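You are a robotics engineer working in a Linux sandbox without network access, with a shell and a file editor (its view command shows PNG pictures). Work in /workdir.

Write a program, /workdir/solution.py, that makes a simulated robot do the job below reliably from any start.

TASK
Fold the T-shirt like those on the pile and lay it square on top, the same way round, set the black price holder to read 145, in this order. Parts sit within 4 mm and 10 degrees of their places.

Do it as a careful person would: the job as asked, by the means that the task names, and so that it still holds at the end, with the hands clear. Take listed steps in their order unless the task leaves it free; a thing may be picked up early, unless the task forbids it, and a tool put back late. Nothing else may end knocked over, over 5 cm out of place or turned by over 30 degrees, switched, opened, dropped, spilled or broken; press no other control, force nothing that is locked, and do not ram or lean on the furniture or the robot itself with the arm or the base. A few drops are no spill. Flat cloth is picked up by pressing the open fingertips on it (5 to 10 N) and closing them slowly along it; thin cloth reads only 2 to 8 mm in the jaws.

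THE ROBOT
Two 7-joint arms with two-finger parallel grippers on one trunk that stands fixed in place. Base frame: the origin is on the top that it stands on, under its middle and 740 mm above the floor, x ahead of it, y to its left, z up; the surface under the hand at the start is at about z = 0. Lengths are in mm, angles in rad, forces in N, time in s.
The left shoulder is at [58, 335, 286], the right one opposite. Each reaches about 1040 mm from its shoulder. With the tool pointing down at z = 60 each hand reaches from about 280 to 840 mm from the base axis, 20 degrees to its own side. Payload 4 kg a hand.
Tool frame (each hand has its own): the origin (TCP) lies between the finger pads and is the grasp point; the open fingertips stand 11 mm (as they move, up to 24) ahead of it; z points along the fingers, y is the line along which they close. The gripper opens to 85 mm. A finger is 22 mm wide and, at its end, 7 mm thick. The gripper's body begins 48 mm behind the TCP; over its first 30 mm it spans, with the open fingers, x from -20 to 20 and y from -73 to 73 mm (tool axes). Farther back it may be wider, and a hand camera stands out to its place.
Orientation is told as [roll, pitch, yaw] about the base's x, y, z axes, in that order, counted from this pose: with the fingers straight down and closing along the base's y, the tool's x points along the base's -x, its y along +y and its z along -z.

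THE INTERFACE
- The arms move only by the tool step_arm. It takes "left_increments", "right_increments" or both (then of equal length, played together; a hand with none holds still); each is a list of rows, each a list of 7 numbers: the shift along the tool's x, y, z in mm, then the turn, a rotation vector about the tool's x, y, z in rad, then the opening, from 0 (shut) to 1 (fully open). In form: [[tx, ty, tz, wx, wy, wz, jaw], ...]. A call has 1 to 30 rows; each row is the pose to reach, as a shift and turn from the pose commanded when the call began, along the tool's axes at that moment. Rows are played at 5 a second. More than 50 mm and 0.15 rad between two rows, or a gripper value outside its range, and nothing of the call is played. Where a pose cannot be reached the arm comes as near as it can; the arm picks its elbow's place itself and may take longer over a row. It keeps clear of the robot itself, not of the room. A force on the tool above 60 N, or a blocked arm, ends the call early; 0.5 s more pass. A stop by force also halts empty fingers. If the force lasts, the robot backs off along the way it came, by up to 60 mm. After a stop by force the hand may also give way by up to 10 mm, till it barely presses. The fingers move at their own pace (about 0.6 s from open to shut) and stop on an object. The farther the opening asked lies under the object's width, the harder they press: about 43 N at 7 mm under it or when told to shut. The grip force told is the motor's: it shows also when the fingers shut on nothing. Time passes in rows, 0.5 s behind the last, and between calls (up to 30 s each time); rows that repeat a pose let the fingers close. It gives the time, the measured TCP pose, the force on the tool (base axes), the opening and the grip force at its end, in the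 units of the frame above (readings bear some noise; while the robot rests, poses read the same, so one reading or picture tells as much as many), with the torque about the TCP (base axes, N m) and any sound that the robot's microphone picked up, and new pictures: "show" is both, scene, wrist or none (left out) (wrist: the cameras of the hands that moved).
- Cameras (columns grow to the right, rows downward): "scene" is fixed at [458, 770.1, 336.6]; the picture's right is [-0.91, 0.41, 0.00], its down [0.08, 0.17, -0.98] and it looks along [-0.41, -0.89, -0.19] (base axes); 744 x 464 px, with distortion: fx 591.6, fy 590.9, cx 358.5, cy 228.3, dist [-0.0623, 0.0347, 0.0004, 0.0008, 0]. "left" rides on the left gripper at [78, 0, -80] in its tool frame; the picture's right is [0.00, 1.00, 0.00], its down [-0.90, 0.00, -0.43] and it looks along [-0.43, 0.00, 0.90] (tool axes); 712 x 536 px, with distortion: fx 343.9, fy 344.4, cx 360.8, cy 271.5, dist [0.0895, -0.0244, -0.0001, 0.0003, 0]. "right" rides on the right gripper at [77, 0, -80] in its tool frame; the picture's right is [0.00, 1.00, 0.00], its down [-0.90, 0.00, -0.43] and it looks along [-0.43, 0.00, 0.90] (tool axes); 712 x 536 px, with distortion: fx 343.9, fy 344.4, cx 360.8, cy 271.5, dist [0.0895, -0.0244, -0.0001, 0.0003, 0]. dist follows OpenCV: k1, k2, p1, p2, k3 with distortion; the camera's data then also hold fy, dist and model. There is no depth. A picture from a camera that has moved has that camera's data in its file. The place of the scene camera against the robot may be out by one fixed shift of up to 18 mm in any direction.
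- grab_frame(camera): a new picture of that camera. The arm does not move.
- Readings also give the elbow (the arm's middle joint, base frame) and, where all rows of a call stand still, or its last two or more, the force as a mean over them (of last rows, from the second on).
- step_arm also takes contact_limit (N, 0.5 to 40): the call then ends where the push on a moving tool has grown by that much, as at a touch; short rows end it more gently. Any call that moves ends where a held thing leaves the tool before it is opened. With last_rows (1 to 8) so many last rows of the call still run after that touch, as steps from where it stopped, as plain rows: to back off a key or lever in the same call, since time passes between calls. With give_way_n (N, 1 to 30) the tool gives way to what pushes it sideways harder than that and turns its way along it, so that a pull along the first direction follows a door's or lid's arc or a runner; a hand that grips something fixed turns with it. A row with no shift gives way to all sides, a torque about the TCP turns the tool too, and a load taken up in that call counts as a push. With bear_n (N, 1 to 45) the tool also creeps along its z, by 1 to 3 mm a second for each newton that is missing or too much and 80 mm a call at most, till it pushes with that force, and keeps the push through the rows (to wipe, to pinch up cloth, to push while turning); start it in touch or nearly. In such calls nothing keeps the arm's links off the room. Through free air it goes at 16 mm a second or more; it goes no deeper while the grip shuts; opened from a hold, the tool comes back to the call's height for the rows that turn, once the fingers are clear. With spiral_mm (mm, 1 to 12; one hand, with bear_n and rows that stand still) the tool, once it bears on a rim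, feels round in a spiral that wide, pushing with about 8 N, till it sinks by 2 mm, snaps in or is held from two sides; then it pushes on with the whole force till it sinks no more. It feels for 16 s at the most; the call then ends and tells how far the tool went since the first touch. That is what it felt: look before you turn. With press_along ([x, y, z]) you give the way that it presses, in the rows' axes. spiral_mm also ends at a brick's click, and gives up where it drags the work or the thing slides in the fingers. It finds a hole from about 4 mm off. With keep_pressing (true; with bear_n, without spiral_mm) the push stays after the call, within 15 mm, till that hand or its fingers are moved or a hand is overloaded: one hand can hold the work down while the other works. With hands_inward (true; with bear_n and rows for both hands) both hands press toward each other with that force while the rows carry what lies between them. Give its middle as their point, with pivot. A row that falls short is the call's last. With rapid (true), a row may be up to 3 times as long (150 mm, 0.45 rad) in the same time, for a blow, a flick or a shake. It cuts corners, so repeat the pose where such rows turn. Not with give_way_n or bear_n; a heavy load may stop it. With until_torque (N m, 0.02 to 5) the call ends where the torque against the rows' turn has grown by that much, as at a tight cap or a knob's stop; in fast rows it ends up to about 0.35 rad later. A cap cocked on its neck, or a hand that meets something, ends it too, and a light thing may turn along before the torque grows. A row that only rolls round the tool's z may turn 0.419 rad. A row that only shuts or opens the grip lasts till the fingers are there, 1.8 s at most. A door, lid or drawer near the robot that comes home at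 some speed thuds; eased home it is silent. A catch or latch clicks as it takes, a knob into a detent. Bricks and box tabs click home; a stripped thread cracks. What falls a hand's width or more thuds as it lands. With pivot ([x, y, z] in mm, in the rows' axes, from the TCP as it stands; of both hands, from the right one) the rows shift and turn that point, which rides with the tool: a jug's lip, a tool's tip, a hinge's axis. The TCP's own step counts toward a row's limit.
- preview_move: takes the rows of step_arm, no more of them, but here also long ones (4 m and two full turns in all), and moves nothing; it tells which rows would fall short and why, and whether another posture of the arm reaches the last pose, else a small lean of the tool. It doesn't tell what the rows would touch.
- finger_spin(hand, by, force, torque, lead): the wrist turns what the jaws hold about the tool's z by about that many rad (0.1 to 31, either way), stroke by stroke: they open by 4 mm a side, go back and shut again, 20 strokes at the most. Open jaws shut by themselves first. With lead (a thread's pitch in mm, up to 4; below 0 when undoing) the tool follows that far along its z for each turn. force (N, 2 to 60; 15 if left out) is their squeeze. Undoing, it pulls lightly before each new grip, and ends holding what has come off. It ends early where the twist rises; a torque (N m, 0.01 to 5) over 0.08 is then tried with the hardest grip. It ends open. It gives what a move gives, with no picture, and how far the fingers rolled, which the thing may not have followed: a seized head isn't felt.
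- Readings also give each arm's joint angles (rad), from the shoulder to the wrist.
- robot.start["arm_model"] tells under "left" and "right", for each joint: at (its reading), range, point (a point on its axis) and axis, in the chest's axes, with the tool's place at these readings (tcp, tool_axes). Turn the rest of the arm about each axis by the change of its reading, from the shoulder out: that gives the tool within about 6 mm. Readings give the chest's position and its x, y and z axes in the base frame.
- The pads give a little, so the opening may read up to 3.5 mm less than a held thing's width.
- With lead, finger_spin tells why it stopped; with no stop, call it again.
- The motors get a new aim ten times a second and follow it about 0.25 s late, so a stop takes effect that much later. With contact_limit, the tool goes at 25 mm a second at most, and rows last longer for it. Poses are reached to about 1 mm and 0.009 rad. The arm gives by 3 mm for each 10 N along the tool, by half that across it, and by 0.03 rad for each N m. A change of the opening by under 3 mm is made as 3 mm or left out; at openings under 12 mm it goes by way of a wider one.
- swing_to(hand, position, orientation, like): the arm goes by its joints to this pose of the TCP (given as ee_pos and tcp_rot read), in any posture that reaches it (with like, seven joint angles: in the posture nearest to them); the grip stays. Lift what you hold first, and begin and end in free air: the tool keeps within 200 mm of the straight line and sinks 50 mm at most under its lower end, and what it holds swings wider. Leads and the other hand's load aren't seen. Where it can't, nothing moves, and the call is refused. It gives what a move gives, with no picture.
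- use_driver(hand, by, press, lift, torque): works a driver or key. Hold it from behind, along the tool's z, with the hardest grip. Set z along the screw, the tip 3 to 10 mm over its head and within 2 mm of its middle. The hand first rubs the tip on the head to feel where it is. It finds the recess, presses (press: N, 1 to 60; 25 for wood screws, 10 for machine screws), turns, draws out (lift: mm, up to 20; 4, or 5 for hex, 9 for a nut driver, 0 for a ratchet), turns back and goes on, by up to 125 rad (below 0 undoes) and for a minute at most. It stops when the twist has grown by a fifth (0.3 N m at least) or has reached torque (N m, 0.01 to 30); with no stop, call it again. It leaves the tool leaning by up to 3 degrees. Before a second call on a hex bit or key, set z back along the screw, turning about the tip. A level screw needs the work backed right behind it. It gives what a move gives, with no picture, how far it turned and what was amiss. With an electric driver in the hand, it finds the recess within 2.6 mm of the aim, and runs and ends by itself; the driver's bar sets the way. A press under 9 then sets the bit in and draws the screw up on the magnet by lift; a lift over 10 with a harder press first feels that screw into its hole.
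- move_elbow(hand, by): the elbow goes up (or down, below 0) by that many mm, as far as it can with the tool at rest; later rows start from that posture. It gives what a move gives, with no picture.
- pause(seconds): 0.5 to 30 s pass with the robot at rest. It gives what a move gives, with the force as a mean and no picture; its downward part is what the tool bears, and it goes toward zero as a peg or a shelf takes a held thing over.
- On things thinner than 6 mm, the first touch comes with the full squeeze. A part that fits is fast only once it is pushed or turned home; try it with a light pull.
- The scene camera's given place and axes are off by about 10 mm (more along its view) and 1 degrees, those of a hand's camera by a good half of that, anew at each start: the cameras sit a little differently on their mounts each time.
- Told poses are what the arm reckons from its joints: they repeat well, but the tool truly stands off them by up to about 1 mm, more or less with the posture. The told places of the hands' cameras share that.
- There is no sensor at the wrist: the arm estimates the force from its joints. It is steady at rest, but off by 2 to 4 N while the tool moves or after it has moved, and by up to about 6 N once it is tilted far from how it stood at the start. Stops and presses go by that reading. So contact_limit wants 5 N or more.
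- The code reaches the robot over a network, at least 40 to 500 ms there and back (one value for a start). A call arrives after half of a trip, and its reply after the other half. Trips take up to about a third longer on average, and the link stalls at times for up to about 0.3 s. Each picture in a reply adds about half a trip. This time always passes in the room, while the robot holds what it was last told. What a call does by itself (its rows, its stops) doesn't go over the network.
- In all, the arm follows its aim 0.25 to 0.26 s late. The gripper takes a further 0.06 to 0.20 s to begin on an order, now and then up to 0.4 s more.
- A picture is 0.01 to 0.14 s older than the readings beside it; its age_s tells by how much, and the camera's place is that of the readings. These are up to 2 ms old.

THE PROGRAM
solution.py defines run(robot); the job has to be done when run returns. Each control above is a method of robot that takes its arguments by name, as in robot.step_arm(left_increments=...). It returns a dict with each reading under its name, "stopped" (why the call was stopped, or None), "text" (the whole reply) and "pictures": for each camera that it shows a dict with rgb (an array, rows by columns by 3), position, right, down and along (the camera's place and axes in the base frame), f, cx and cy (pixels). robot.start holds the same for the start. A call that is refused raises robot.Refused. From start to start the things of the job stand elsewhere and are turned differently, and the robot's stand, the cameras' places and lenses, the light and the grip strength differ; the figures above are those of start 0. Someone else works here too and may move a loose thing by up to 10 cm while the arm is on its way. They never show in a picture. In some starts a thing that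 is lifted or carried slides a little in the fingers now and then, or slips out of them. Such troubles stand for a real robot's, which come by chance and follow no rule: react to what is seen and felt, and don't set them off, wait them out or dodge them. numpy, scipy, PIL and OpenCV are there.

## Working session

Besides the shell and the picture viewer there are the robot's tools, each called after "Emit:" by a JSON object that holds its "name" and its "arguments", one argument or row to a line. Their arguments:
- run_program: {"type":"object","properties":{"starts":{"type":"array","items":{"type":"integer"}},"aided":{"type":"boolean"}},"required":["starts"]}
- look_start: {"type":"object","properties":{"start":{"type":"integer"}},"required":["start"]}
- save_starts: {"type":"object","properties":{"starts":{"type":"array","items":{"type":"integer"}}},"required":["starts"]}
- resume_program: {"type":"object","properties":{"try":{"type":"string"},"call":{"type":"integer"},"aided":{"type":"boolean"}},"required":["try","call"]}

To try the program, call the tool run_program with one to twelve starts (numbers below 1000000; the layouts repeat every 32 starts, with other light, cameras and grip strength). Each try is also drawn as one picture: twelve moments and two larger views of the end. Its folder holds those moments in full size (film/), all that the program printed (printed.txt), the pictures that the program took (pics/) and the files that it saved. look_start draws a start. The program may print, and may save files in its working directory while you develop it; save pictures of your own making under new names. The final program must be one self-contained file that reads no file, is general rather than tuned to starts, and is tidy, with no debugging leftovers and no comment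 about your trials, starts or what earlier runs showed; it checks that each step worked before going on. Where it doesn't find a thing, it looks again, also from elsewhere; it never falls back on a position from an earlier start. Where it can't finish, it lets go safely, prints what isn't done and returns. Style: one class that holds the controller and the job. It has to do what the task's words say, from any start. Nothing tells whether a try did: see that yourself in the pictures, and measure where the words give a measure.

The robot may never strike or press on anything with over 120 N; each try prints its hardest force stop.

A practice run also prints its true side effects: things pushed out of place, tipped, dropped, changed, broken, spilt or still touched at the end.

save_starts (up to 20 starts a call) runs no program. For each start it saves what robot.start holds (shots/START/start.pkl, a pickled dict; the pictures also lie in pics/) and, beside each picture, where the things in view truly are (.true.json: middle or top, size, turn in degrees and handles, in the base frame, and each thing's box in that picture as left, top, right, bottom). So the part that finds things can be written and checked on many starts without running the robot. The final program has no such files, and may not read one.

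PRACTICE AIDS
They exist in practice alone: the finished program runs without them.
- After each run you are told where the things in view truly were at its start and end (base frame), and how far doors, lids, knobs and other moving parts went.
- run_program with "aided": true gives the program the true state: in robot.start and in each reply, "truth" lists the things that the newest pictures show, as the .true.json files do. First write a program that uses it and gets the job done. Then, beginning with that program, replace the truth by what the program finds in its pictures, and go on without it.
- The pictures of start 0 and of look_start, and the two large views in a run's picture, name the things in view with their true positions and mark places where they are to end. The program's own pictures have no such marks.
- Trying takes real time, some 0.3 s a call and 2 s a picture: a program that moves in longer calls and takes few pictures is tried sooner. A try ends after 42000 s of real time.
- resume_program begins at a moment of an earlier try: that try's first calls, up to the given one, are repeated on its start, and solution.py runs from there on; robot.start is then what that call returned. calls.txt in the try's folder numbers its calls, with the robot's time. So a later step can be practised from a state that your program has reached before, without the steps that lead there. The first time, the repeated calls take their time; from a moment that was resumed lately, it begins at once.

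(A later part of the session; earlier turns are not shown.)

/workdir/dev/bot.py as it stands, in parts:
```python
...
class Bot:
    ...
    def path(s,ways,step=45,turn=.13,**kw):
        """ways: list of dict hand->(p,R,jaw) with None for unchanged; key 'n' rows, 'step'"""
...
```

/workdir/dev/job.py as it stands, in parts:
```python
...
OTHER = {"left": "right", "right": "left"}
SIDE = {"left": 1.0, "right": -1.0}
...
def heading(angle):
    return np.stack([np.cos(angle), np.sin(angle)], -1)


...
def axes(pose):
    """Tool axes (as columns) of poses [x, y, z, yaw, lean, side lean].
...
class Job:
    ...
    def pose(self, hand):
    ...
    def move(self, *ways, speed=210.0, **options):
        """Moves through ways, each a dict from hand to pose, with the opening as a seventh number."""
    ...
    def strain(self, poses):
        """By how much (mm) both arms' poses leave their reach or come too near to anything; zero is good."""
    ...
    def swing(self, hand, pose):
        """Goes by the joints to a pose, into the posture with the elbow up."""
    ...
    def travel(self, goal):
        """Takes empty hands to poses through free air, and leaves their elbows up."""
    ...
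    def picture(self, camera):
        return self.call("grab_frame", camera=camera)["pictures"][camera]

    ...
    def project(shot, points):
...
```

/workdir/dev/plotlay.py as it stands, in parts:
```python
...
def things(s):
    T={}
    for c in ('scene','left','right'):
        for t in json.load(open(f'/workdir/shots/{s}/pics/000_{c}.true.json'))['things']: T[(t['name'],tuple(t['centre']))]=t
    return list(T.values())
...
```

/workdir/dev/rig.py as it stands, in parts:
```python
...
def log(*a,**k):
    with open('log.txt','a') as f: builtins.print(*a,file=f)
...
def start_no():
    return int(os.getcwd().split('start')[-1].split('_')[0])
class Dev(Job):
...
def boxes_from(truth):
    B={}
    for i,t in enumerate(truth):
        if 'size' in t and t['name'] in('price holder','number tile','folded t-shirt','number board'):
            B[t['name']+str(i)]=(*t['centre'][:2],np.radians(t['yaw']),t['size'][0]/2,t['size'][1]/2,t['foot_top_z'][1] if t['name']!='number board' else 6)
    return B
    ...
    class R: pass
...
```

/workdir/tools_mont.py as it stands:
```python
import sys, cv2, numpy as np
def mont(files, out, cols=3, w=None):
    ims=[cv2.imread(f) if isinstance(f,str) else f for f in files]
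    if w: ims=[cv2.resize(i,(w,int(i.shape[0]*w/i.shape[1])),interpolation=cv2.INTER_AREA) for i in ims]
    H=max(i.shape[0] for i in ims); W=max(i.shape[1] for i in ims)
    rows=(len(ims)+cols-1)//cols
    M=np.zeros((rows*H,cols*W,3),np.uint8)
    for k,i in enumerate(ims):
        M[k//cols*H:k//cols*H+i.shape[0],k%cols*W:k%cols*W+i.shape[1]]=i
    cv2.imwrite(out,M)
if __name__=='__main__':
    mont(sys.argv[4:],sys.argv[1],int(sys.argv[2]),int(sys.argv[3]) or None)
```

Emit:
{"name": "run_program", "arguments": {
  "starts": [0,1,2,4,5,6,7,8,9,10,11,12],
  "aided": true
}}

```text
start 0: the program ran to its end; ended at 42 s after 24 calls; force stops 0; side effects: none; picture: runs/028_start0/film.png
truly, at the start (base frame, mm): blue t-shirt middle [204.0, -200.0, 35.0], its own corners (two of the hem, then the upper outer ends) [[248.0, -207.0, 1.0], [198.0, -227.0, 2.0], [88.0, -209.0, 1.0], [244.0, -142.0, 1.0]], the middle of its top edge [175.0, -199.0, 56.0], 18% lying open; price holder middle [205.0, 76.0, 18.0], turned 169.0 degrees; number tile middle [63.0, 117.0, 35.0], turned -91.0 degrees; number tile middle [124.0, 157.0, 35.0], turned -91.0 degrees; number tile middle [64.0, 197.0, 35.0], turned -91.0 degrees; facecloth middle [346.0, 330.0, 24.0], its own corners [[325.0, 398.0, 18.0], [381.0, 343.0, 3.0], [414.0, 380.0, 9.0], [230.0, 263.0, 13.0]], 21% lying open; blue narrow plug middle [627.0, 177.0, 12.0], turned -90.0 degrees; first lead board middle [606.0, 130.0, 3.0], turned -90.0 degrees; green narrow plug middle [627.0, 116.0, 12.0], turned -90.0 degrees; orange round plug middle [629.0, 55.0, 12.0], turned -90.0 degrees
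truly, at the end (base frame, mm): blue t-shirt middle [204.0, -200.0, 35.0], its own corners (two of the hem, then the upper outer ends) [[248.0, -207.0, 1.0], [198.0, -227.0, 2.0], [88.0, -209.0, 1.0], [244.0, -142.0, 1.0]], the middle of its top edge [175.0, -199.0, 56.0], 18% lying open; price holder middle [205.0, 76.0, 18.0], turned 169.0 degrees; number tile middle [63.0, 117.0, 35.0], turned -91.0 degrees; number tile middle [124.0, 157.0, 35.0], turned -91.0 degrees; number tile middle [64.0, 197.0, 35.0], turned -91.0 degrees; number board middle [139.0, 156.0, 8.0], turned -91.0 degrees; facecloth middle [346.0, 330.0, 24.0], its own corners [[325.0, 398.0, 18.0], [381.0, 343.0, 3.0], [414.0, 380.0, 9.0], [230.0, 263.0, 13.0]], 21% lying open; first lead board middle [606.0, 130.0, 3.0], turned -90.0 degrees; folded t-shirt middle [215.0, -550.0, 58.0], turned -103.0 degrees; yellow lead middle [567.0, -501.0, 9.0]; folded t-shirt middle [212.0, -549.0, 37.0], turned -103.0 degrees; orange round plug middle [629.0, 55.0, 12.0], turned -90.0 degrees

start 1: the program ran to its end; ended at 42 s after 27 calls; force stops 0; side effects: none; picture: runs/028_start1/film.png
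truly, at the start (base frame, mm): blue t-shirt middle [322.0, -200.0, 35.0], its own corners (two of the hem, then the upper outer ends) [[366.0, -207.0, 1.0], [316.0, -227.0, 2.0], [206.0, -210.0, 1.0], [362.0, -142.0, 1.0]], the middle of its top edge [292.0, -199.0, 56.0], 18% lying open; price holder middle [264.0, -480.0, 19.0], turned -119.0 degrees; number tile middle [434.0, -516.0, 35.0], turned 76.0 degrees; number tile middle [366.0, -540.0, 35.0], turned 76.0 degrees; number tile middle [414.0, -594.0, 35.0], turned 76.0 degrees; number board middle [352.0, -536.0, 8.0], turned 76.0 degrees; folded t-shirt middle [328.0, 86.0, 58.0], turned 56.0 degrees; folded t-shirt middle [331.0, 84.0, 37.0], turned 57.0 degrees; facecloth middle [154.0, -730.0, 24.0], its own corners [[175.0, -798.0, 18.0], [119.0, -743.0, 3.0], [85.0, -780.0, 9.0], [270.0, -663.0, 13.0]], 21% lying open; shirt board middle [328.0, 88.0, 3.0], turned 56.0 degrees
truly, at the end (base frame, mm): blue t-shirt middle [322.0, -200.0, 35.0], its own corners (two of the hem, then the upper outer ends) [[366.0, -207.0, 1.0], [316.0, -227.0, 2.0], [206.0, -210.0, 1.0], [362.0, -142.0, 1.0]], the middle of its top edge [292.0, -199.0, 56.0], 18% lying open; price holder middle [264.0, -480.0, 19.0], turned -119.0 degrees; number tile middle [434.0, -516.0, 35.0], turned 76.0 degrees; number tile middle [366.0, -540.0, 35.0], turned 76.0 degrees; number tile middle [414.0, -594.0, 35.0], turned 76.0 degrees; number board middle [352.0, -536.0, 8.0], turned 76.0 degrees; facecloth middle [154.0, -730.0, 24.0], its own corners [[175.0, -798.0, 18.0], [119.0, -743.0, 3.0], [85.0, -780.0, 9.0], [270.0, -663.0, 13.0]], 21% lying open; folded t-shirt middle [328.0, 86.0, 58.0], turned 56.0 degrees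; brown duster middle [194.0, 347.0, 12.0], its own corners [[230.0, 286.0, 3.0], [239.0, 303.0, 5.0], [258.0, 306.0, 3.0], [242.0, 292.0, 20.0]], 30% lying open; folded t-shirt middle [331.0, 84.0, 37.0], turned 57.0 degrees; shirt board middle [328.0, 88.0, 3.0], turned 56.0 degrees

start 2: the program ran to its end; ended at 54 s after 30 calls; force stops 0; side effects: none; picture: runs/028_start2/film.png
truly, at the start (base frame, mm): blue t-shirt middle [296.0, -200.0, 35.0], its own corners (two of the hem, then the upper outer ends) [[252.0, -193.0, 1.0], [302.0, -173.0, 2.0], [411.0, -191.0, 1.0], [256.0, -258.0, 1.0]], the middle of its top edge [325.0, -201.0, 56.0], 18% lying open; price holder middle [296.0, -507.0, 18.0], turned -55.0 degrees; number tile middle [452.0, -518.0, 35.0], turned 91.0 degrees; number tile middle [393.0, -559.0, 35.0], turned 91.0 degrees; number tile middle [454.0, -598.0, 35.0], turned 91.0 degrees; number board middle [378.0, -559.0, 8.0], turned 91.0 degrees; folded t-shirt middle [289.0, 84.0, 58.0], turned 112.0 degrees; folded t-shirt middle [292.0, 85.0, 37.0], turned 112.0 degrees; folded t-shirt middle [283.0, 88.0, 16.0], turned 111.0 degrees; shirt board middle [287.0, 85.0, 3.0], turned 112.0 degrees; facecloth middle [154.0, -730.0, 24.0], its own corners [[175.0, -798.0, 18.0], [119.0, -743.0, 3.0], [85.0, -780.0, 9.0], [270.0, -663.0, 13.0]], 21% lying open
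truly, at the end (base frame, mm): blue t-shirt middle [296.0, -200.0, 35.0], its own corners (two of the hem, then the upper outer ends) [[252.0, -193.0, 1.0], [302.0, -173.0, 2.0], [411.0, -191.0, 1.0], [256.0, -258.0, 1.0]], the middle of its top edge [325.0, -201.0, 56.0], 18% lying open; price holder middle [296.0, -507.0, 18.0], turned -55.0 degrees; number tile middle [452.0, -518.0, 35.0], turned 91.0 degrees; number tile middle [393.0, -559.0, 35.0], turned 91.0 degrees; number tile middle [454.0, -598.0, 35.0], turned 91.0 degrees; number board middle [378.0, -559.0, 8.0], turned 91.0 degrees; facecloth middle [154.0, -730.0, 24.0], its own corners [[175.0, -798.0, 18.0], [119.0, -743.0, 3.0], [85.0, -780.0, 9.0], [270.0, -663.0, 13.0]], 21% lying open; folded t-shirt middle [289.0, 84.0, 58.0], turned 112.0 degrees; brown duster middle [194.0, 347.0, 12.0], its own corners [[230.0, 286.0, 3.0], [239.0, 303.0, 5.0], [258.0, 306.0, 3.0], [242.0, 292.0, 20.0]], 30% lying open; folded t-shirt middle [292.0, 85.0, 37.0], turned 112.0 degrees; folded t-shirt middle [283.0, 88.0, 16.0], turned 111.0 degrees

start 4: the program ran to its end; ended at 51 s after 28 calls; force stops 0; side effects: none; picture: runs/028_start4/film.png
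truly, at the start (base frame, mm): blue t-shirt middle [322.0, -200.0, 35.0], its own corners (two of the hem, then the upper outer ends) [[366.0, -207.0, 1.0], [316.0, -227.0, 2.0], [206.0, -210.0, 1.0], [362.0, -142.0, 1.0]], the middle of its top edge [292.0, -199.0, 56.0], 18% lying open; price holder middle [265.0, -497.0, 17.0], turned 29.0 degrees; number tile middle [448.0, -511.0, 35.0], turned 96.0 degrees; number tile middle [392.0, -557.0, 35.0], turned 96.0 degrees; number tile middle [456.0, -591.0, 35.0], turned 96.0 degrees; folded t-shirt middle [297.0, 65.0, 58.0], turned 77.0 degrees; number board middle [377.0, -558.0, 8.0], turned 96.0 degrees; folded t-shirt middle [300.0, 64.0, 37.0], turned 78.0 degrees; folded t-shirt middle [294.0, 75.0, 16.0], turned 77.0 degrees; shirt board middle [296.0, 67.0, 3.0], turned 77.0 degrees
truly, at the end (base frame, mm): blue t-shirt middle [322.0, -200.0, 35.0], its own corners (two of the hem, then the upper outer ends) [[366.0, -207.0, 1.0], [316.0, -227.0, 2.0], [206.0, -210.0, 1.0], [362.0, -142.0, 1.0]], the middle of its top edge [292.0, -199.0, 56.0], 18% lying open; price holder middle [265.0, -497.0, 17.0], turned 29.0 degrees; number tile middle [448.0, -511.0, 35.0], turned 96.0 degrees; number tile middle [392.0, -557.0, 35.0], turned 96.0 degrees; number tile middle [456.0, -591.0, 35.0], turned 96.0 degrees; number board middle [377.0, -558.0, 8.0], turned 96.0 degrees; facecloth middle [154.0, -730.0, 24.0], its own corners [[175.0, -798.0, 18.0], [119.0, -743.0, 3.0], [85.0, -780.0, 9.0], [270.0, -663.0, 13.0]], 21% lying open; brown duster middle [194.0, 347.0, 12.0], its own corners [[230.0, 286.0, 3.0], [239.0, 303.0, 5.0], [258.0, 306.0, 3.0], [242.0, 292.0, 20.0]], 30% lying open; folded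 t-shirt middle [297.0, 65.0, 58.0], turned 77.0 degrees; folded t-shirt middle [300.0, 64.0, 37.0], turned 78.0 degrees

start 5: the program ran to its end; ended at 46 s after 28 calls; force stops 0; side effects: none; picture: runs/028_start5/film.png
truly, at the start (base frame, mm): blue t-shirt middle [322.0, -200.0, 35.0], its own corners (two of the hem, then the upper outer ends) [[366.0, -207.0, 1.0], [316.0, -227.0, 2.0], [206.0, -210.0, 1.0], [362.0, -142.0, 1.0]], the middle of its top edge [292.0, -199.0, 56.0], 18% lying open; price holder middle [336.0, -494.0, 18.0], turned -70.0 degrees; number tile middle [459.0, -491.0, 35.0], turned 94.0 degrees; number tile middle [402.0, -535.0, 35.0], turned 94.0 degrees; number tile middle [465.0, -571.0, 35.0], turned 94.0 degrees; number board middle [387.0, -537.0, 8.0], turned 94.0 degrees; folded t-shirt middle [375.0, 84.0, 58.0], turned 64.0 degrees; folded t-shirt middle [378.0, 82.0, 37.0], turned 65.0 degrees; folded t-shirt middle [374.0, 85.0, 16.0], turned 63.0 degrees; shirt board middle [374.0, 86.0, 3.0], turned 64.0 degrees
truly, at the end (base frame, mm): blue t-shirt middle [322.0, -200.0, 35.0], its own corners (two of the hem, then the upper outer ends) [[366.0, -207.0, 1.0], [316.0, -227.0, 2.0], [206.0, -210.0, 1.0], [362.0, -142.0, 1.0]], the middle of its top edge [292.0, -199.0, 56.0], 18% lying open; price holder middle [336.0, -494.0, 18.0], turned -70.0 degrees; number tile middle [459.0, -491.0, 35.0], turned 94.0 degrees; number tile middle [402.0, -535.0, 35.0], turned 94.0 degrees; number tile middle [465.0, -571.0, 35.0], turned 94.0 degrees; number board middle [387.0, -537.0, 8.0], turned 94.0 degrees; facecloth middle [154.0, -730.0, 24.0], its own corners [[175.0, -798.0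, 18.0], [119.0, -743.0, 3.0], [85.0, -780.0, 9.0], [270.0, -663.0, 13.0]], 21% lying open; folded t-shirt middle [375.0, 84.0, 58.0], turned 64.0 degrees; brown duster middle [194.0, 347.0, 12.0], its own corners [[230.0, 286.0, 3.0], [239.0, 303.0, 5.0], [258.0, 306.0, 3.0], [242.0, 292.0, 20.0]], 30% lying open; folded t-shirt middle [378.0, 82.0, 37.0], turned 65.0 degrees; folded t-shirt middle [374.0, 85.0, 16.0], turned 63.0 degrees; shirt board middle [374.0, 86.0, 3.0], turned 64.0 degrees

start 6: the program ran to its end; ended at 35 s after 26 calls; force stops 0; side effects: none; picture: runs/028_start6/film.png
truly, at the start (base frame, mm): blue t-shirt middle [300.0, -197.0, 32.0], its own corners (two of the hem, then the upper outer ends) [[304.0, -276.0, 1.0], [295.0, -204.0, 1.0], [398.0, -148.0, 1.0], [223.0, -252.0, 1.0]], the middle of its top edge [322.0, -113.0, 5.0], 20% lying open; price holder middle [271.0, -472.0, 18.0], turned 170.0 degrees; number tile middle [406.0, -509.0, 35.0], turned 83.0 degrees; number tile middle [342.0, -542.0, 35.0], turned 83.0 degrees; number tile middle [397.0, -588.0, 35.0], turned 83.0 degrees; number board middle [327.0, -540.0, 8.0], turned 83.0 degrees; folded t-shirt middle [334.0, 128.0, 58.0], turned 63.0 degrees; folded t-shirt middle [337.0, 126.0, 37.0], turned 64.0 degrees; folded t-shirt middle [334.0, 130.0, 16.0], turned 62.0 degrees; shirt board middle [334.0, 130.0, 3.0], turned 63.0 degrees
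truly, at the end (base frame, mm): blue t-shirt middle [300.0, -197.0, 32.0], its own corners (two of the hem, then the upper outer ends) [[304.0, -276.0, 1.0], [295.0, -204.0, 1.0], [398.0, -148.0, 1.0], [223.0, -252.0, 1.0]], the middle of its top edge [322.0, -113.0, 5.0], 20% lying open; price holder middle [271.0, -472.0, 18.0], turned 170.0 degrees; number tile middle [406.0, -509.0, 35.0], turned 83.0 degrees; number tile middle [342.0, -542.0, 35.0], turned 83.0 degrees; number tile middle [397.0, -588.0, 35.0], turned 83.0 degrees; number board middle [327.0, -540.0, 8.0], turned 83.0 degrees; facecloth middle [154.0, -730.0, 24.0], its own corners [[175.0, -798.0, 18.0], [119.0, -743.0, 3.0], [85.0, -780.0, 9.0], [270.0, -663.0, 13.0]], 21% lying open; folded t-shirt middle [334.0, 128.0, 58.0], turned 63.0 degrees; folded t-shirt middle [337.0, 126.0, 37.0], turned 64.0 degrees; folded t-shirt middle [334.0, 130.0, 16.0], turned 62.0 degrees; brown duster middle [194.0, 347.0, 12.0], its own corners [[230.0, 286.0, 3.0], [239.0, 303.0, 5.0], [258.0, 306.0, 3.0], [242.0, 292.0, 20.0]], 30% lying open; shirt board middle [334.0, 130.0, 3.0], turned 63.0 degrees

start 7: the program ran to its end; ended at 57 s after 28 calls; force stops 0; side effects: none; picture: runs/028_start7/film.png
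truly, at the start (base frame, mm): blue t-shirt middle [296.0, -200.0, 35.0], its own corners (two of the hem, then the upper outer ends) [[252.0, -193.0, 1.0], [302.0, -173.0, 2.0], [411.0, -191.0, 1.0], [256.0, -258.0, 1.0]], the middle of its top edge [325.0, -201.0, 56.0], 18% lying open; price holder middle [270.0, -498.0, 17.0], turned 41.0 degrees; number tile middle [438.0, -508.0, 35.0], turned 95.0 degrees; number tile middle [382.0, -553.0, 35.0], turned 95.0 degrees; number tile middle [445.0, -588.0, 35.0], turned 95.0 degrees; folded t-shirt middle [355.0, 95.0, 58.0], turned 101.0 degrees; number board middle [367.0, -554.0, 8.0], turned 95.0 degrees; folded t-shirt middle [359.0, 95.0, 37.0], turned 102.0 degrees; folded t-shirt middle [349.0, 93.0, 16.0], turned 100.0 degrees; shirt board middle [354.0, 96.0, 3.0], turned 101.0 degrees
truly, at the end (base frame, mm): blue t-shirt middle [296.0, -200.0, 35.0], its own corners (two of the hem, then the upper outer ends) [[252.0, -193.0, 1.0], [302.0, -173.0, 2.0], [411.0, -191.0, 1.0], [256.0, -258.0, 1.0]], the middle of its top edge [325.0, -201.0, 56.0], 18% lying open; price holder middle [270.0, -498.0, 17.0], turned 41.0 degrees; number tile middle [438.0, -508.0, 35.0], turned 95.0 degrees; number tile middle [382.0, -553.0, 35.0], turned 95.0 degrees; number tile middle [445.0, -588.0, 35.0], turned 95.0 degrees; number board middle [367.0, -554.0, 8.0], turned 95.0 degrees; facecloth middle [154.0, -730.0, 24.0], its own corners [[175.0, -798.0, 18.0], [119.0, -743.0, 3.0], [85.0, -780.0, 9.0], [270.0, -663.0, 13.0]], 21% lying open; folded t-shirt middle [355.0, 95.0, 58.0], turned 101.0 degrees; folded t-shirt middle [359.0, 95.0, 37.0], turned 102.0 degrees; brown duster middle [194.0, 347.0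, 12.0], its own corners [[230.0, 286.0, 3.0], [239.0, 303.0, 5.0], [258.0, 306.0, 3.0], [242.0, 292.0, 20.0]], 30% lying open; folded t-shirt middle [349.0, 93.0, 16.0], turned 100.0 degrees; shirt board middle [354.0, 96.0, 3.0], turned 101.0 degrees

start 8: the program ran to its end; ended at 44 s after 26 calls; force stops 0; side effects: none; picture: runs/028_start8/film.png
truly, at the start (base frame, mm): blue t-shirt middle [318.0, -203.0, 32.0], its own corners (two of the hem, then the upper outer ends) [[314.0, -124.0, 1.0], [323.0, -196.0, 1.0], [220.0, -252.0, 1.0], [395.0, -148.0, 1.0]], the middle of its top edge [296.0, -287.0, 5.0], 20% lying open; price holder middle [272.0, -499.0, 18.0], turned -148.0 degrees; number tile middle [425.0, -520.0, 35.0], turned 91.0 degrees; number tile middle [366.0, -561.0, 35.0], turned 91.0 degrees; number tile middle [427.0, -600.0, 35.0], turned 91.0 degrees; number board middle [351.0, -561.0, 8.0], turned 91.0 degrees; folded t-shirt middle [358.0, 62.0, 58.0], turned 76.0 degrees; folded t-shirt middle [361.0, 61.0, 37.0], turned 77.0 degrees; folded t-shirt middle [356.0, 71.0, 16.0], turned 75.0 degrees; shirt board middle [357.0, 64.0, 3.0], turned 76.0 degrees; facecloth middle [154.0, -730.0, 24.0], its own corners [[175.0, -798.0, 18.0], [119.0, -743.0, 3.0], [86.0, -780.0, 9.0], [270.0, -663.0, 13.0]], 21% lying open
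truly, at the end (base frame, mm): blue t-shirt middle [318.0, -203.0, 32.0], its own corners (two of the hem, then the upper outer ends) [[314.0, -124.0, 1.0], [323.0, -196.0, 1.0], [220.0, -252.0, 1.0], [395.0, -148.0, 1.0]], the middle of its top edge [296.0, -287.0, 5.0], 20% lying open; price holder middle [272.0, -499.0, 18.0], turned -148.0 degrees; number tile middle [425.0, -520.0, 35.0], turned 91.0 degrees; number tile middle [366.0, -561.0, 35.0], turned 91.0 degrees; number tile middle [427.0, -600.0, 35.0], turned 91.0 degrees; number board middle [351.0, -561.0, 8.0], turned 91.0 degrees; facecloth middle [154.0, -730.0, 24.0], its own corners [[175.0, -798.0, 18.0], [119.0, -743.0, 3.0], [86.0, -780.0, 9.0], [270.0, -663.0, 13.0]], 21% lying open; folded t-shirt middle [358.0, 62.0, 58.0], turned 76.0 degrees; brown duster middle [194.0, 347.0, 12.0], its own corners [[230.0, 287.0, 3.0], [239.0, 304.0, 5.0], [258.0, 306.0, 3.0], [242.0, 292.0, 20.0]], 30% lying open; folded t-shirt middle [361.0, 61.0, 37.0], turned 77.0 degrees; folded t-shirt middle [356.0, 71.0, 16.0], turned 75.0 degrees

start 9: the program ran to its end; ended at 37 s after 26 calls; force stops 0; side effects: none; picture: runs/028_start9/film.png
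truly, at the start (base frame, mm): blue t-shirt middle [300.0, -197.0, 32.0], its own corners (two of the hem, then the upper outer ends) [[304.0, -276.0, 1.0], [295.0, -204.0, 1.0], [398.0, -148.0, 1.0], [223.0, -252.0, 1.0]], the middle of its top edge [322.0, -113.0, 5.0], 20% lying open; price holder middle [283.0, -529.0, 17.0], turned -147.0 degrees; number tile middle [463.0, -514.0, 35.0], turned 87.0 degrees; number tile middle [401.0, -551.0, 35.0], turned 87.0 degrees; number tile middle [459.0, -594.0, 35.0], turned 87.0 degrees; folded t-shirt middle [383.0, 67.0, 58.0], turned 108.0 degrees; folded t-shirt middle [387.0, 67.0, 37.0], turned 109.0 degrees; number board middle [386.0, -550.0, 8.0], turned 87.0 degrees; folded t-shirt middle [377.0, 68.0, 16.0], turned 107.0 degrees; shirt board middle [382.0, 68.0, 3.0], turned 108.0 degrees
truly, at the end (base frame, mm): blue t-shirt middle [300.0, -197.0, 32.0], its own corners (two of the hem, then the upper outer ends) [[304.0, -276.0, 1.0], [295.0, -204.0, 1.0], [398.0, -148.0, 1.0], [223.0, -252.0, 1.0]], the middle of its top edge [322.0, -113.0, 5.0], 20% lying open; price holder middle [283.0, -529.0, 17.0], turned -147.0 degrees; number tile middle [463.0, -514.0, 35.0], turned 87.0 degrees; number tile middle [401.0, -551.0, 35.0], turned 87.0 degrees; number tile middle [459.0, -594.0, 35.0], turned 87.0 degrees; number board middle [386.0, -550.0, 8.0], turned 87.0 degrees; facecloth middle [154.0, -730.0, 24.0], its own corners [[175.0, -798.0, 18.0], [119.0, -743.0, 3.0], [85.0, -780.0, 9.0], [270.0, -663.0, 13.0]], 21% lying open; folded t-shirt middle [383.0, 67.0, 58.0], turned 108.0 degrees; brown duster middle [194.0, 347.0, 12.0], its own corners [[230.0, 286.0, 3.0], [239.0, 303.0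, 5.0], [258.0, 306.0, 3.0], [242.0, 292.0, 20.0]], 30% lying open; folded t-shirt middle [387.0, 67.0, 37.0], turned 109.0 degrees; folded t-shirt middle [377.0, 68.0, 16.0], turned 107.0 degrees

start 10: the program ran to its end; ended at 40 s after 26 calls; force stops 0; side effects: none; picture: runs/028_start10/film.png
truly, at the start (base frame, mm): blue t-shirt middle [296.0, -200.0, 35.0], its own corners (two of the hem, then the upper outer ends) [[252.0, -193.0, 1.0], [302.0, -173.0, 2.0], [411.0, -191.0, 1.0], [256.0, -258.0, 1.0]], the middle of its top edge [325.0, -201.0, 56.0], 18% lying open; price holder middle [308.0, -475.0, 17.0], turned 172.0 degrees; number tile middle [459.0, -499.0, 35.0], turned 101.0 degrees; number tile middle [407.0, -550.0, 35.0], turned 101.0 degrees; number tile middle [473.0, -578.0, 35.0], turned 101.0 degrees; number board middle [392.0, -552.0, 8.0], turned 101.0 degrees; folded t-shirt middle [301.0, 140.0, 58.0], turned 79.0 degrees; folded t-shirt middle [304.0, 139.0, 37.0], turned 79.0 degrees; folded t-shirt middle [298.0, 151.0, 16.0], turned 78.0 degrees; shirt board middle [300.0, 142.0, 3.0], turned 78.0 degrees
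truly, at the end (base frame, mm): blue t-shirt middle [296.0, -200.0, 35.0], its own corners (two of the hem, then the upper outer ends) [[252.0, -193.0, 1.0], [302.0, -173.0, 2.0], [411.0, -191.0, 1.0], [256.0, -258.0, 1.0]], the middle of its top edge [325.0, -201.0, 56.0], 18% lying open; price holder middle [308.0, -475.0, 17.0], turned 172.0 degrees; number tile middle [459.0, -499.0, 35.0], turned 101.0 degrees; number tile middle [407.0, -550.0, 35.0], turned 101.0 degrees; number tile middle [473.0, -578.0, 35.0], turned 101.0 degrees; number board middle [392.0, -552.0, 8.0], turned 101.0 degrees; folded t-shirt middle [301.0, 140.0, 58.0], turned 79.0 degrees; facecloth middle [154.0, -730.0, 24.0], its own corners [[175.0, -798.0, 18.0], [119.0, -743.0, 3.0], [85.0, -780.0, 9.0], [270.0, -663.0, 13.0]], 21% lying open; folded t-shirt middle [304.0, 139.0, 37.0], turned 79.0 degrees; folded t-shirt middle [298.0, 151.0, 16.0], turned 78.0 degrees; brown duster middle [194.0, 347.0, 12.0], its own corners [[230.0, 286.0, 3.0], [239.0, 303.0, 5.0], [258.0, 306.0, 3.0], [242.0, 292.0, 20.0]], 30% lying open; shirt board middle [300.0, 142.0, 3.0], turned 78.0 degrees

start 11: the program ran to its end; ended at 48 s after 26 calls; force stops 0; side effects: none; picture: runs/028_start11/film.png
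truly, at the start (base frame, mm): blue t-shirt middle [296.0, -200.0, 35.0], its own corners (two of the hem, then the upper outer ends) [[252.0, -193.0, 1.0], [302.0, -173.0, 2.0], [411.0, -191.0, 1.0], [256.0, -258.0, 1.0]], the middle of its top edge [325.0, -201.0, 56.0], 18% lying open; price holder middle [261.0, -529.0, 17.0], turned 51.0 degrees; number tile middle [433.0, -507.0, 35.0], turned 97.0 degrees; number tile middle [379.0, -555.0, 35.0], turned 97.0 degrees; number tile middle [443.0, -587.0, 35.0], turned 97.0 degrees; folded t-shirt middle [378.0, 68.0, 58.0], turned 99.0 degrees; folded t-shirt middle [382.0, 68.0, 37.0], turned 100.0 degrees; number board middle [364.0, -557.0, 8.0], turned 97.0 degrees; folded t-shirt middle [371.0, 66.0, 16.0], turned 98.0 degrees; shirt board middle [377.0, 69.0, 3.0], turned 99.0 degrees; facecloth middle [154.0, -730.0, 24.0], its own corners [[175.0, -798.0, 18.0], [119.0, -743.0, 3.0], [85.0, -780.0, 9.0], [270.0, -663.0, 13.0]], 21% lying open
truly, at the end (base frame, mm): blue t-shirt middle [296.0, -200.0, 35.0], its own corners (two of the hem, then the upper outer ends) [[252.0, -193.0, 1.0], [302.0, -173.0, 2.0], [411.0, -191.0, 1.0], [256.0, -258.0, 1.0]], the middle of its top edge [325.0, -201.0, 56.0], 18% lying open; price holder middle [261.0, -529.0, 17.0], turned 51.0 degrees; number tile middle [433.0, -507.0, 35.0], turned 97.0 degrees; number tile middle [379.0, -555.0, 35.0], turned 97.0 degrees; number tile middle [443.0, -587.0, 35.0], turned 97.0 degrees; number board middle [364.0, -557.0, 8.0], turned 97.0 degrees; facecloth middle [154.0, -730.0, 24.0], its own corners [[175.0, -798.0, 18.0], [119.0, -743.0, 3.0], [85.0, -780.0, 9.0], [270.0, -663.0, 13.0]], 21% lying open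; folded t-shirt middle [378.0, 68.0, 58.0], turned 99.0 degrees; brown duster middle [194.0, 347.0, 12.0], its own corners [[230.0, 286.0, 3.0], [239.0, 303.0, 5.0], [258.0, 306.0, 3.0], [242.0, 292.0, 20.0]], 30% lying open; folded t-shirt middle [382.0, 68.0, 37.0], turned 100.0 degrees; folded t-shirt middle [371.0, 66.0, 16.0], turned 98.0 degrees

start 12: the program ran to its end; ended at 60 s after 29 calls; force stops 0; side effects: none; picture: runs/028_start12/film.png
truly, at the start (base frame, mm): blue t-shirt middle [296.0, -200.0, 35.0], its own corners (two of the hem, then the upper outer ends) [[252.0, -193.0, 1.0], [302.0, -173.0, 2.0], [412.0, -191.0, 1.0], [256.0, -258.0, 1.0]], the middle of its top edge [325.0, -201.0, 56.0], 18% lying open; price holder middle [283.0, -480.0, 17.0], turned -76.0 degrees; number tile middle [449.0, -521.0, 35.0], turned 93.0 degrees; number tile middle [391.0, -564.0, 35.0], turned 93.0 degrees; number tile middle [452.0, -601.0, 35.0], turned 93.0 degrees; number board middle [376.0, -564.0, 8.0], turned 93.0 degrees; folded t-shirt middle [313.0, 69.0, 58.0], turned 73.0 degrees; folded t-shirt middle [316.0, 67.0, 37.0], turned 74.0 degrees; folded t-shirt middle [311.0, 76.0, 16.0], turned 72.0 degrees; shirt board middle [312.0, 71.0, 3.0], turned 73.0 degrees; facecloth middle [154.0, -730.0, 24.0], its own corners [[175.0, -798.0, 18.0], [119.0, -743.0, 3.0], [86.0, -780.0, 9.0], [270.0, -663.0, 13.0]], 21% lying open
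truly, at the end (base frame, mm): blue t-shirt middle [296.0, -200.0, 35.0], its own corners (two of the hem, then the upper outer ends) [[252.0, -193.0, 1.0], [302.0, -173.0, 2.0], [412.0, -191.0, 1.0], [256.0, -258.0, 1.0]], the middle of its top edge [325.0, -201.0, 56.0], 18% lying open; price holder middle [283.0, -480.0, 17.0], turned -76.0 degrees; number tile middle [449.0, -521.0, 35.0], turned 93.0 degrees; number tile middle [391.0, -564.0, 35.0], turned 93.0 degrees; number tile middle [452.0, -601.0, 35.0], turned 93.0 degrees; number board middle [376.0, -564.0, 8.0], turned 93.0 degrees; facecloth middle [154.0, -730.0, 24.0], its own corners [[175.0, -798.0, 18.0], [119.0, -743.0, 3.0], [86.0, -780.0, 9.0], [270.0, -663.0, 13.0]], 21% lying open; brown duster middle [194.0, 347.0, 12.0], its own corners [[230.0, 287.0, 3.0], [239.0, 304.0, 5.0], [258.0, 306.0, 3.0], [242.0, 292.0, 20.0]], 30% lying open; folded t-shirt middle [313.0, 69.0, 58.0], turned 73.0 degrees; folded t-shirt middle [316.0, 67.0, 37.0], turned 74.0 degrees; folded t-shirt middle [311.0, 76.0, 16.0], turned 72.0 degrees
```

```bash
cd /workdir && tail -1 runs/028_start9/log.txt | cut -c1-80 && python3 -c "
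import cv2,pickle,glob,numpy as np
from tools_mont import mont
ims=[]
for s in (9,6):
    fs=sorted(glob.glob(f'runs/028_start{s}/m*.pkl'))[10:]
    ims+=[pickle.load(open(f,'rb'))[0]['rgb'][:400,:,::-1].copy() for f in fs[:3]+fs[-1:]]
mont(ims,'view/b.jpg',2)"
```

```text
[26] grab t=None T=37  right
```

View /workdir/view/b.jpg

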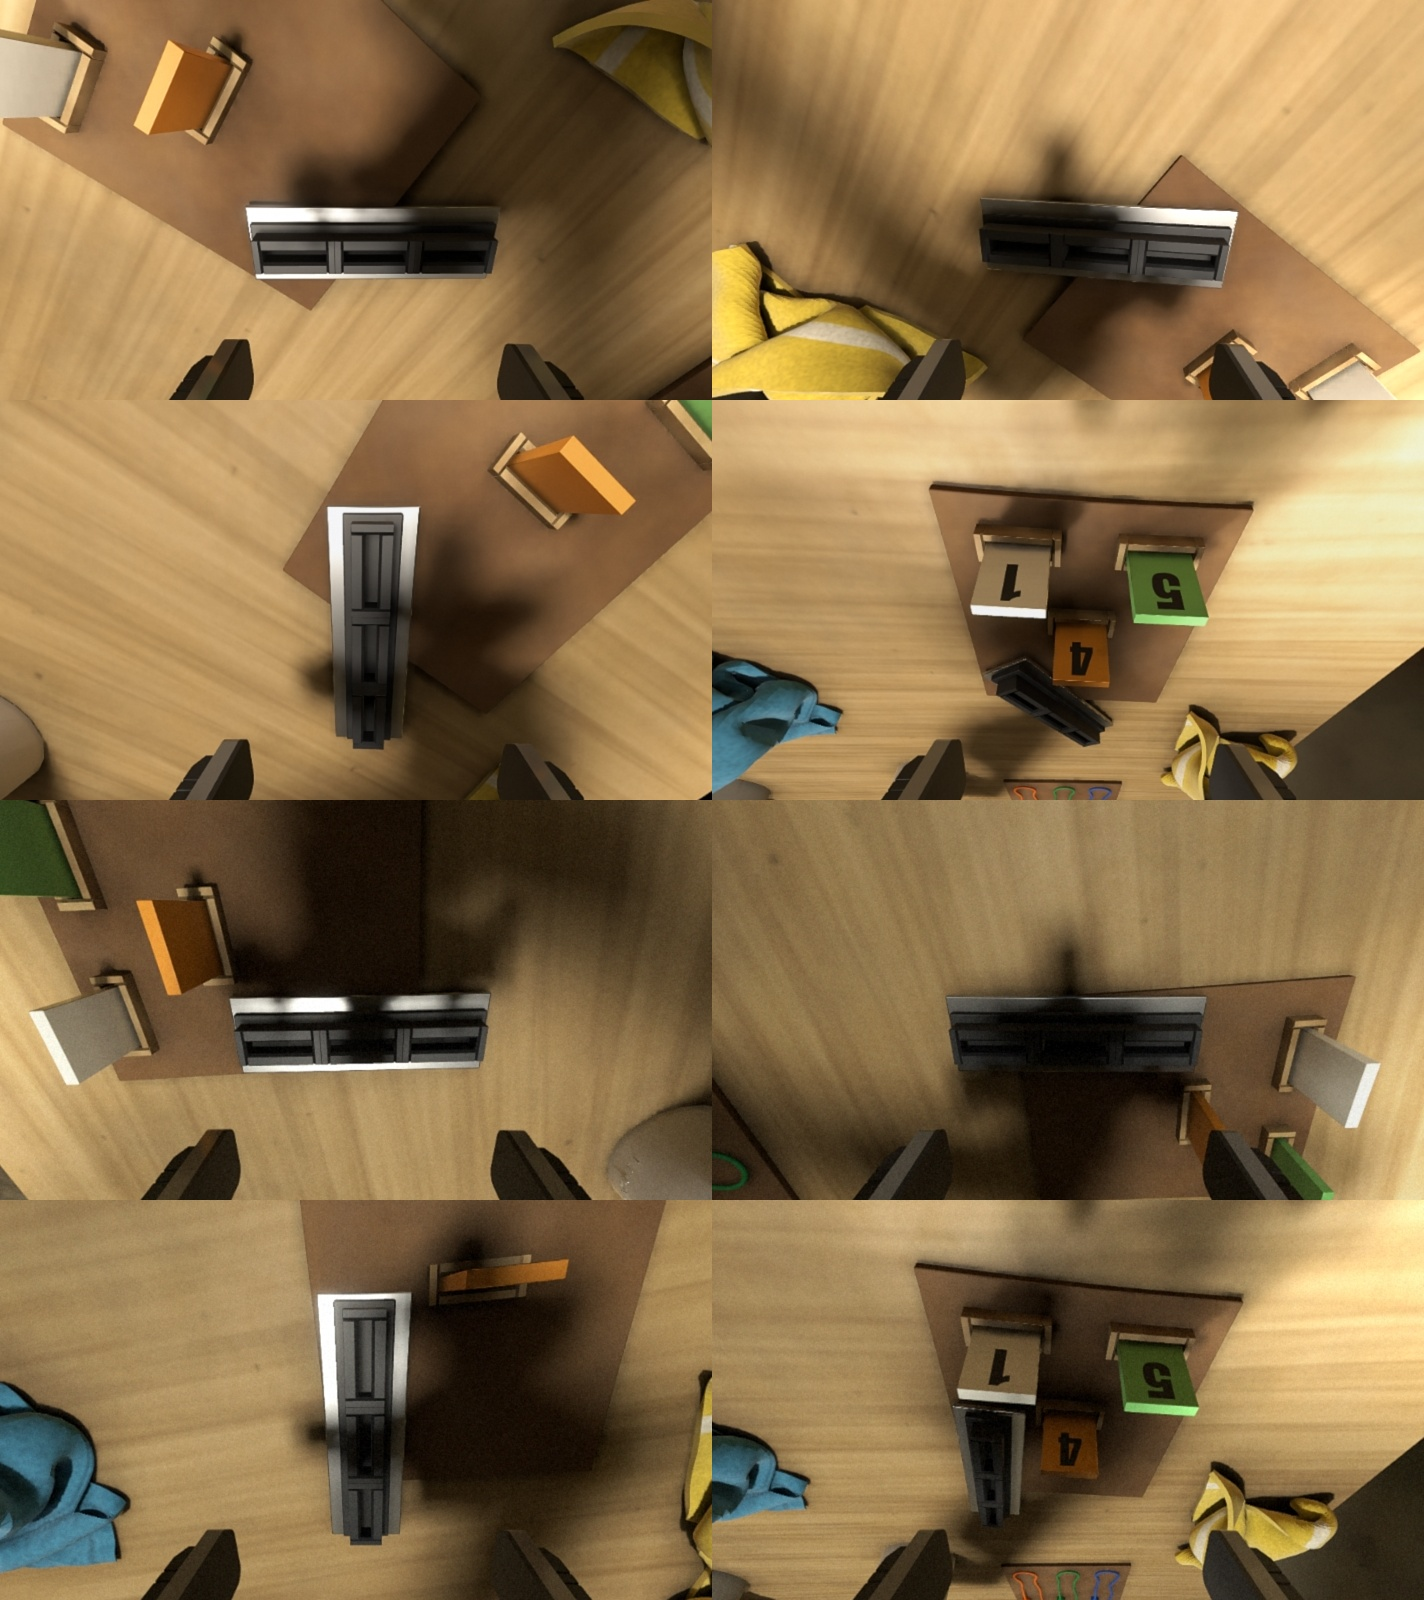

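```bash
cd /workdir && cat > dev/exp.py <<'EOF'
from rig import *
from plotlay import things
def viewpose(b,h,c,az,el,dist):
    """tool pose that puts the camera at dist from c, from azimuth az and elevation el"""
    best=None; d=np.r_[np.cos(el)*heading(az),np.sin(el)]; cam=c+d*dist
    for yaw in np.arange(-4,4,.2):
      for lean in np.arange(-1.3,1.31,.1):
        for sl in np.arange(-1,1.01,.2):
            p=np.r_[0,0,0,yaw,lean,sl]; R=axes(p); al=R@[-.43,0,.9]
            if al@-d<.95 or (R@[-.9,0,-.43])@-d>.05: continue
            p[:3]=cam-R@[78,0,-104]
            cost=b.strain({h:p,OTHER[h]:b.pose(OTHER[h])}).max()+10*(lean**2+sl**2)+max(0,75-p[2])
            if best is None or cost<best[0]: best=cost,p
    log(best); return best
def run(robot):
    b=Dev(robot); s=start_no(); T=things(s%32); h='right'
    ho=[t for t in T if t['name']=='price holder'][0]; c=np.array(ho['centre'])
    b.boxes.update(boxes_from(T))
    b.travel({OTHER[h]:np.r_[400,SIDE[OTHER[h]]*330,350,0,0,0,1]})
    a=np.radians(ho['yaw'])
    for az,el,dist in ((a+np.pi/2,.5,190),(a-np.pi/2,.5,190),(a,.6,230),(a+np.pi,.6,230),(a+np.pi/2,1.55,150)):
        cost,p=viewpose(b,h,c,az,el,dist)
        if cost<50:
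            b.move({h:b.pose(h)+[0,0,100,0,0,0]}); b.swing(h,p+[0,0,60,0,0,0]); b.move({h:p}); b.picture(h)
EOF
```

```text
(no output)
```

Emit:
{"name": "run_program", "arguments": {
  "starts": [5],
  "aided": true
}}

```text
start 5: the program ran to its end; ended at 51 s after 21 calls; force stops 0; side effects: none; picture: runs/029_start5/film.png
truly, at the start (base frame, mm): blue t-shirt middle [322.0, -200.0, 35.0], its own corners (two of the hem, then the upper outer ends) [[366.0, -207.0, 1.0], [316.0, -227.0, 2.0], [206.0, -210.0, 1.0], [362.0, -142.0, 1.0]], the middle of its top edge [292.0, -199.0, 56.0], 18% lying open; price holder middle [336.0, -494.0, 18.0], turned -70.0 degrees; number tile middle [459.0, -491.0, 35.0], turned 94.0 degrees; number tile middle [402.0, -535.0, 35.0], turned 94.0 degrees; number tile middle [465.0, -571.0, 35.0], turned 94.0 degrees; number board middle [387.0, -537.0, 8.0], turned 94.0 degrees; folded t-shirt middle [375.0, 84.0, 58.0], turned 64.0 degrees; folded t-shirt middle [378.0, 82.0, 37.0], turned 65.0 degrees; folded t-shirt middle [374.0, 85.0, 16.0], turned 63.0 degrees; shirt board middle [374.0, 86.0, 3.0], turned 64.0 degrees
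truly, at the end (base frame, mm): blue t-shirt middle [322.0, -200.0, 35.0], its own corners (two of the hem, then the upper outer ends) [[366.0, -207.0, 1.0], [316.0, -227.0, 2.0], [206.0, -210.0, 1.0], [362.0, -142.0, 1.0]], the middle of its top edge [292.0, -199.0, 56.0], 18% lying open; price holder middle [336.0, -494.0, 18.0], turned -70.0 degrees; number tile middle [459.0, -491.0, 35.0], turned 94.0 degrees; number tile middle [402.0, -535.0, 35.0], turned 94.0 degrees; number tile middle [465.0, -571.0, 35.0], turned 94.0 degrees; number board middle [387.0, -537.0, 8.0], turned 94.0 degrees; facecloth middle [154.0, -730.0, 24.0], its own corners [[175.0, -798.0, 18.0], [119.0, -743.0, 3.0], [85.0, -780.0, 9.0], [270.0, -663.0, 13.0]], 21% lying open; folded t-shirt middle [375.0, 84.0, 58.0], turned 64.0 degrees; first lead board middle [-106.0, -530.0, 3.0], turned 90.0 degrees; brown duster middle [194.0, 347.0, 12.0], its own corners [[230.0, 286.0, 3.0], [239.0, 303.0, 5.0], [258.0, 306.0, 3.0], [242.0, 292.0, 20.0]], 30% lying open; folded t-shirt middle [378.0, 82.0, 37.0], turned 65.0 degrees; orange round plug middle [-129.0, -455.0, 12.0], turned 90.0 degrees; green narrow plug middle [-127.0, -516.0, 12.0], turned 90.0 degrees; folded t-shirt middle [374.0, 85.0, 16.0], turned 63.0 degrees; shirt board middle [374.0, 86.0, 3.0], turned 64.0 degrees
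```

```bash
cd /workdir && grep -v '^\[' runs/029_start5/log.txt; python3 -c "
import cv2,pickle,glob,numpy as np,sys
sys.path.insert(0,'dev')
from job import Job
from tools_mont import mont
ims=[]
for f in sorted(glob.glob(f'runs/029_start5/m*.pkl')):
    c,T,_=pickle.load(open(f,'rb')); u,v=Job.project(c,[336,-494,18])
    im=cv2.getRectSubPix(c['rgb'],(420,300),(float(u),float(v)))[...,::-1]; im=(255*(im/255.)**.55).astype(np.uint8)
    ims.append(cv2.resize(im,None,fx=2,fy=2,interpolation=cv2.INTER_CUBIC))
mont(ims,'view/b.jpg',2); print([t for t in T if 'holder' in t['name']])"
```

```text
(np.float64(4.899999999999993), array([ 368.55, -462.13,   79.8 ,    0.2 ,   -0.7 ,   -0.  ]))
(np.float64(4.899999999999993), array([ 287.85, -485.74,   79.8 ,   -2.6 ,   -0.7 ,   -0.  ]))
(np.float64(1.999999999999993), array([ 335.06, -580.09,   84.27,   -0.8 ,   -0.4 ,    0.2 ]))
(np.float64(2.4999999999999925), array([ 342.4 , -399.73,   79.04,    2.6 ,   -0.3 ,    0.4 ]))
(np.float64(23.092925271928898), array([ 290.14, -457.8 ,   52.71,   -1.  ,    0.2 ,   -0.2 ]))
[{'name': 'price holder', 'centre': [336.0, -494.0, 18.0], 'size': [156.0, 50.0, 26.0], 'yaw': -70.0, 'tilt': 1, 'foot_top_z': [3.0, 33.0]}]
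```

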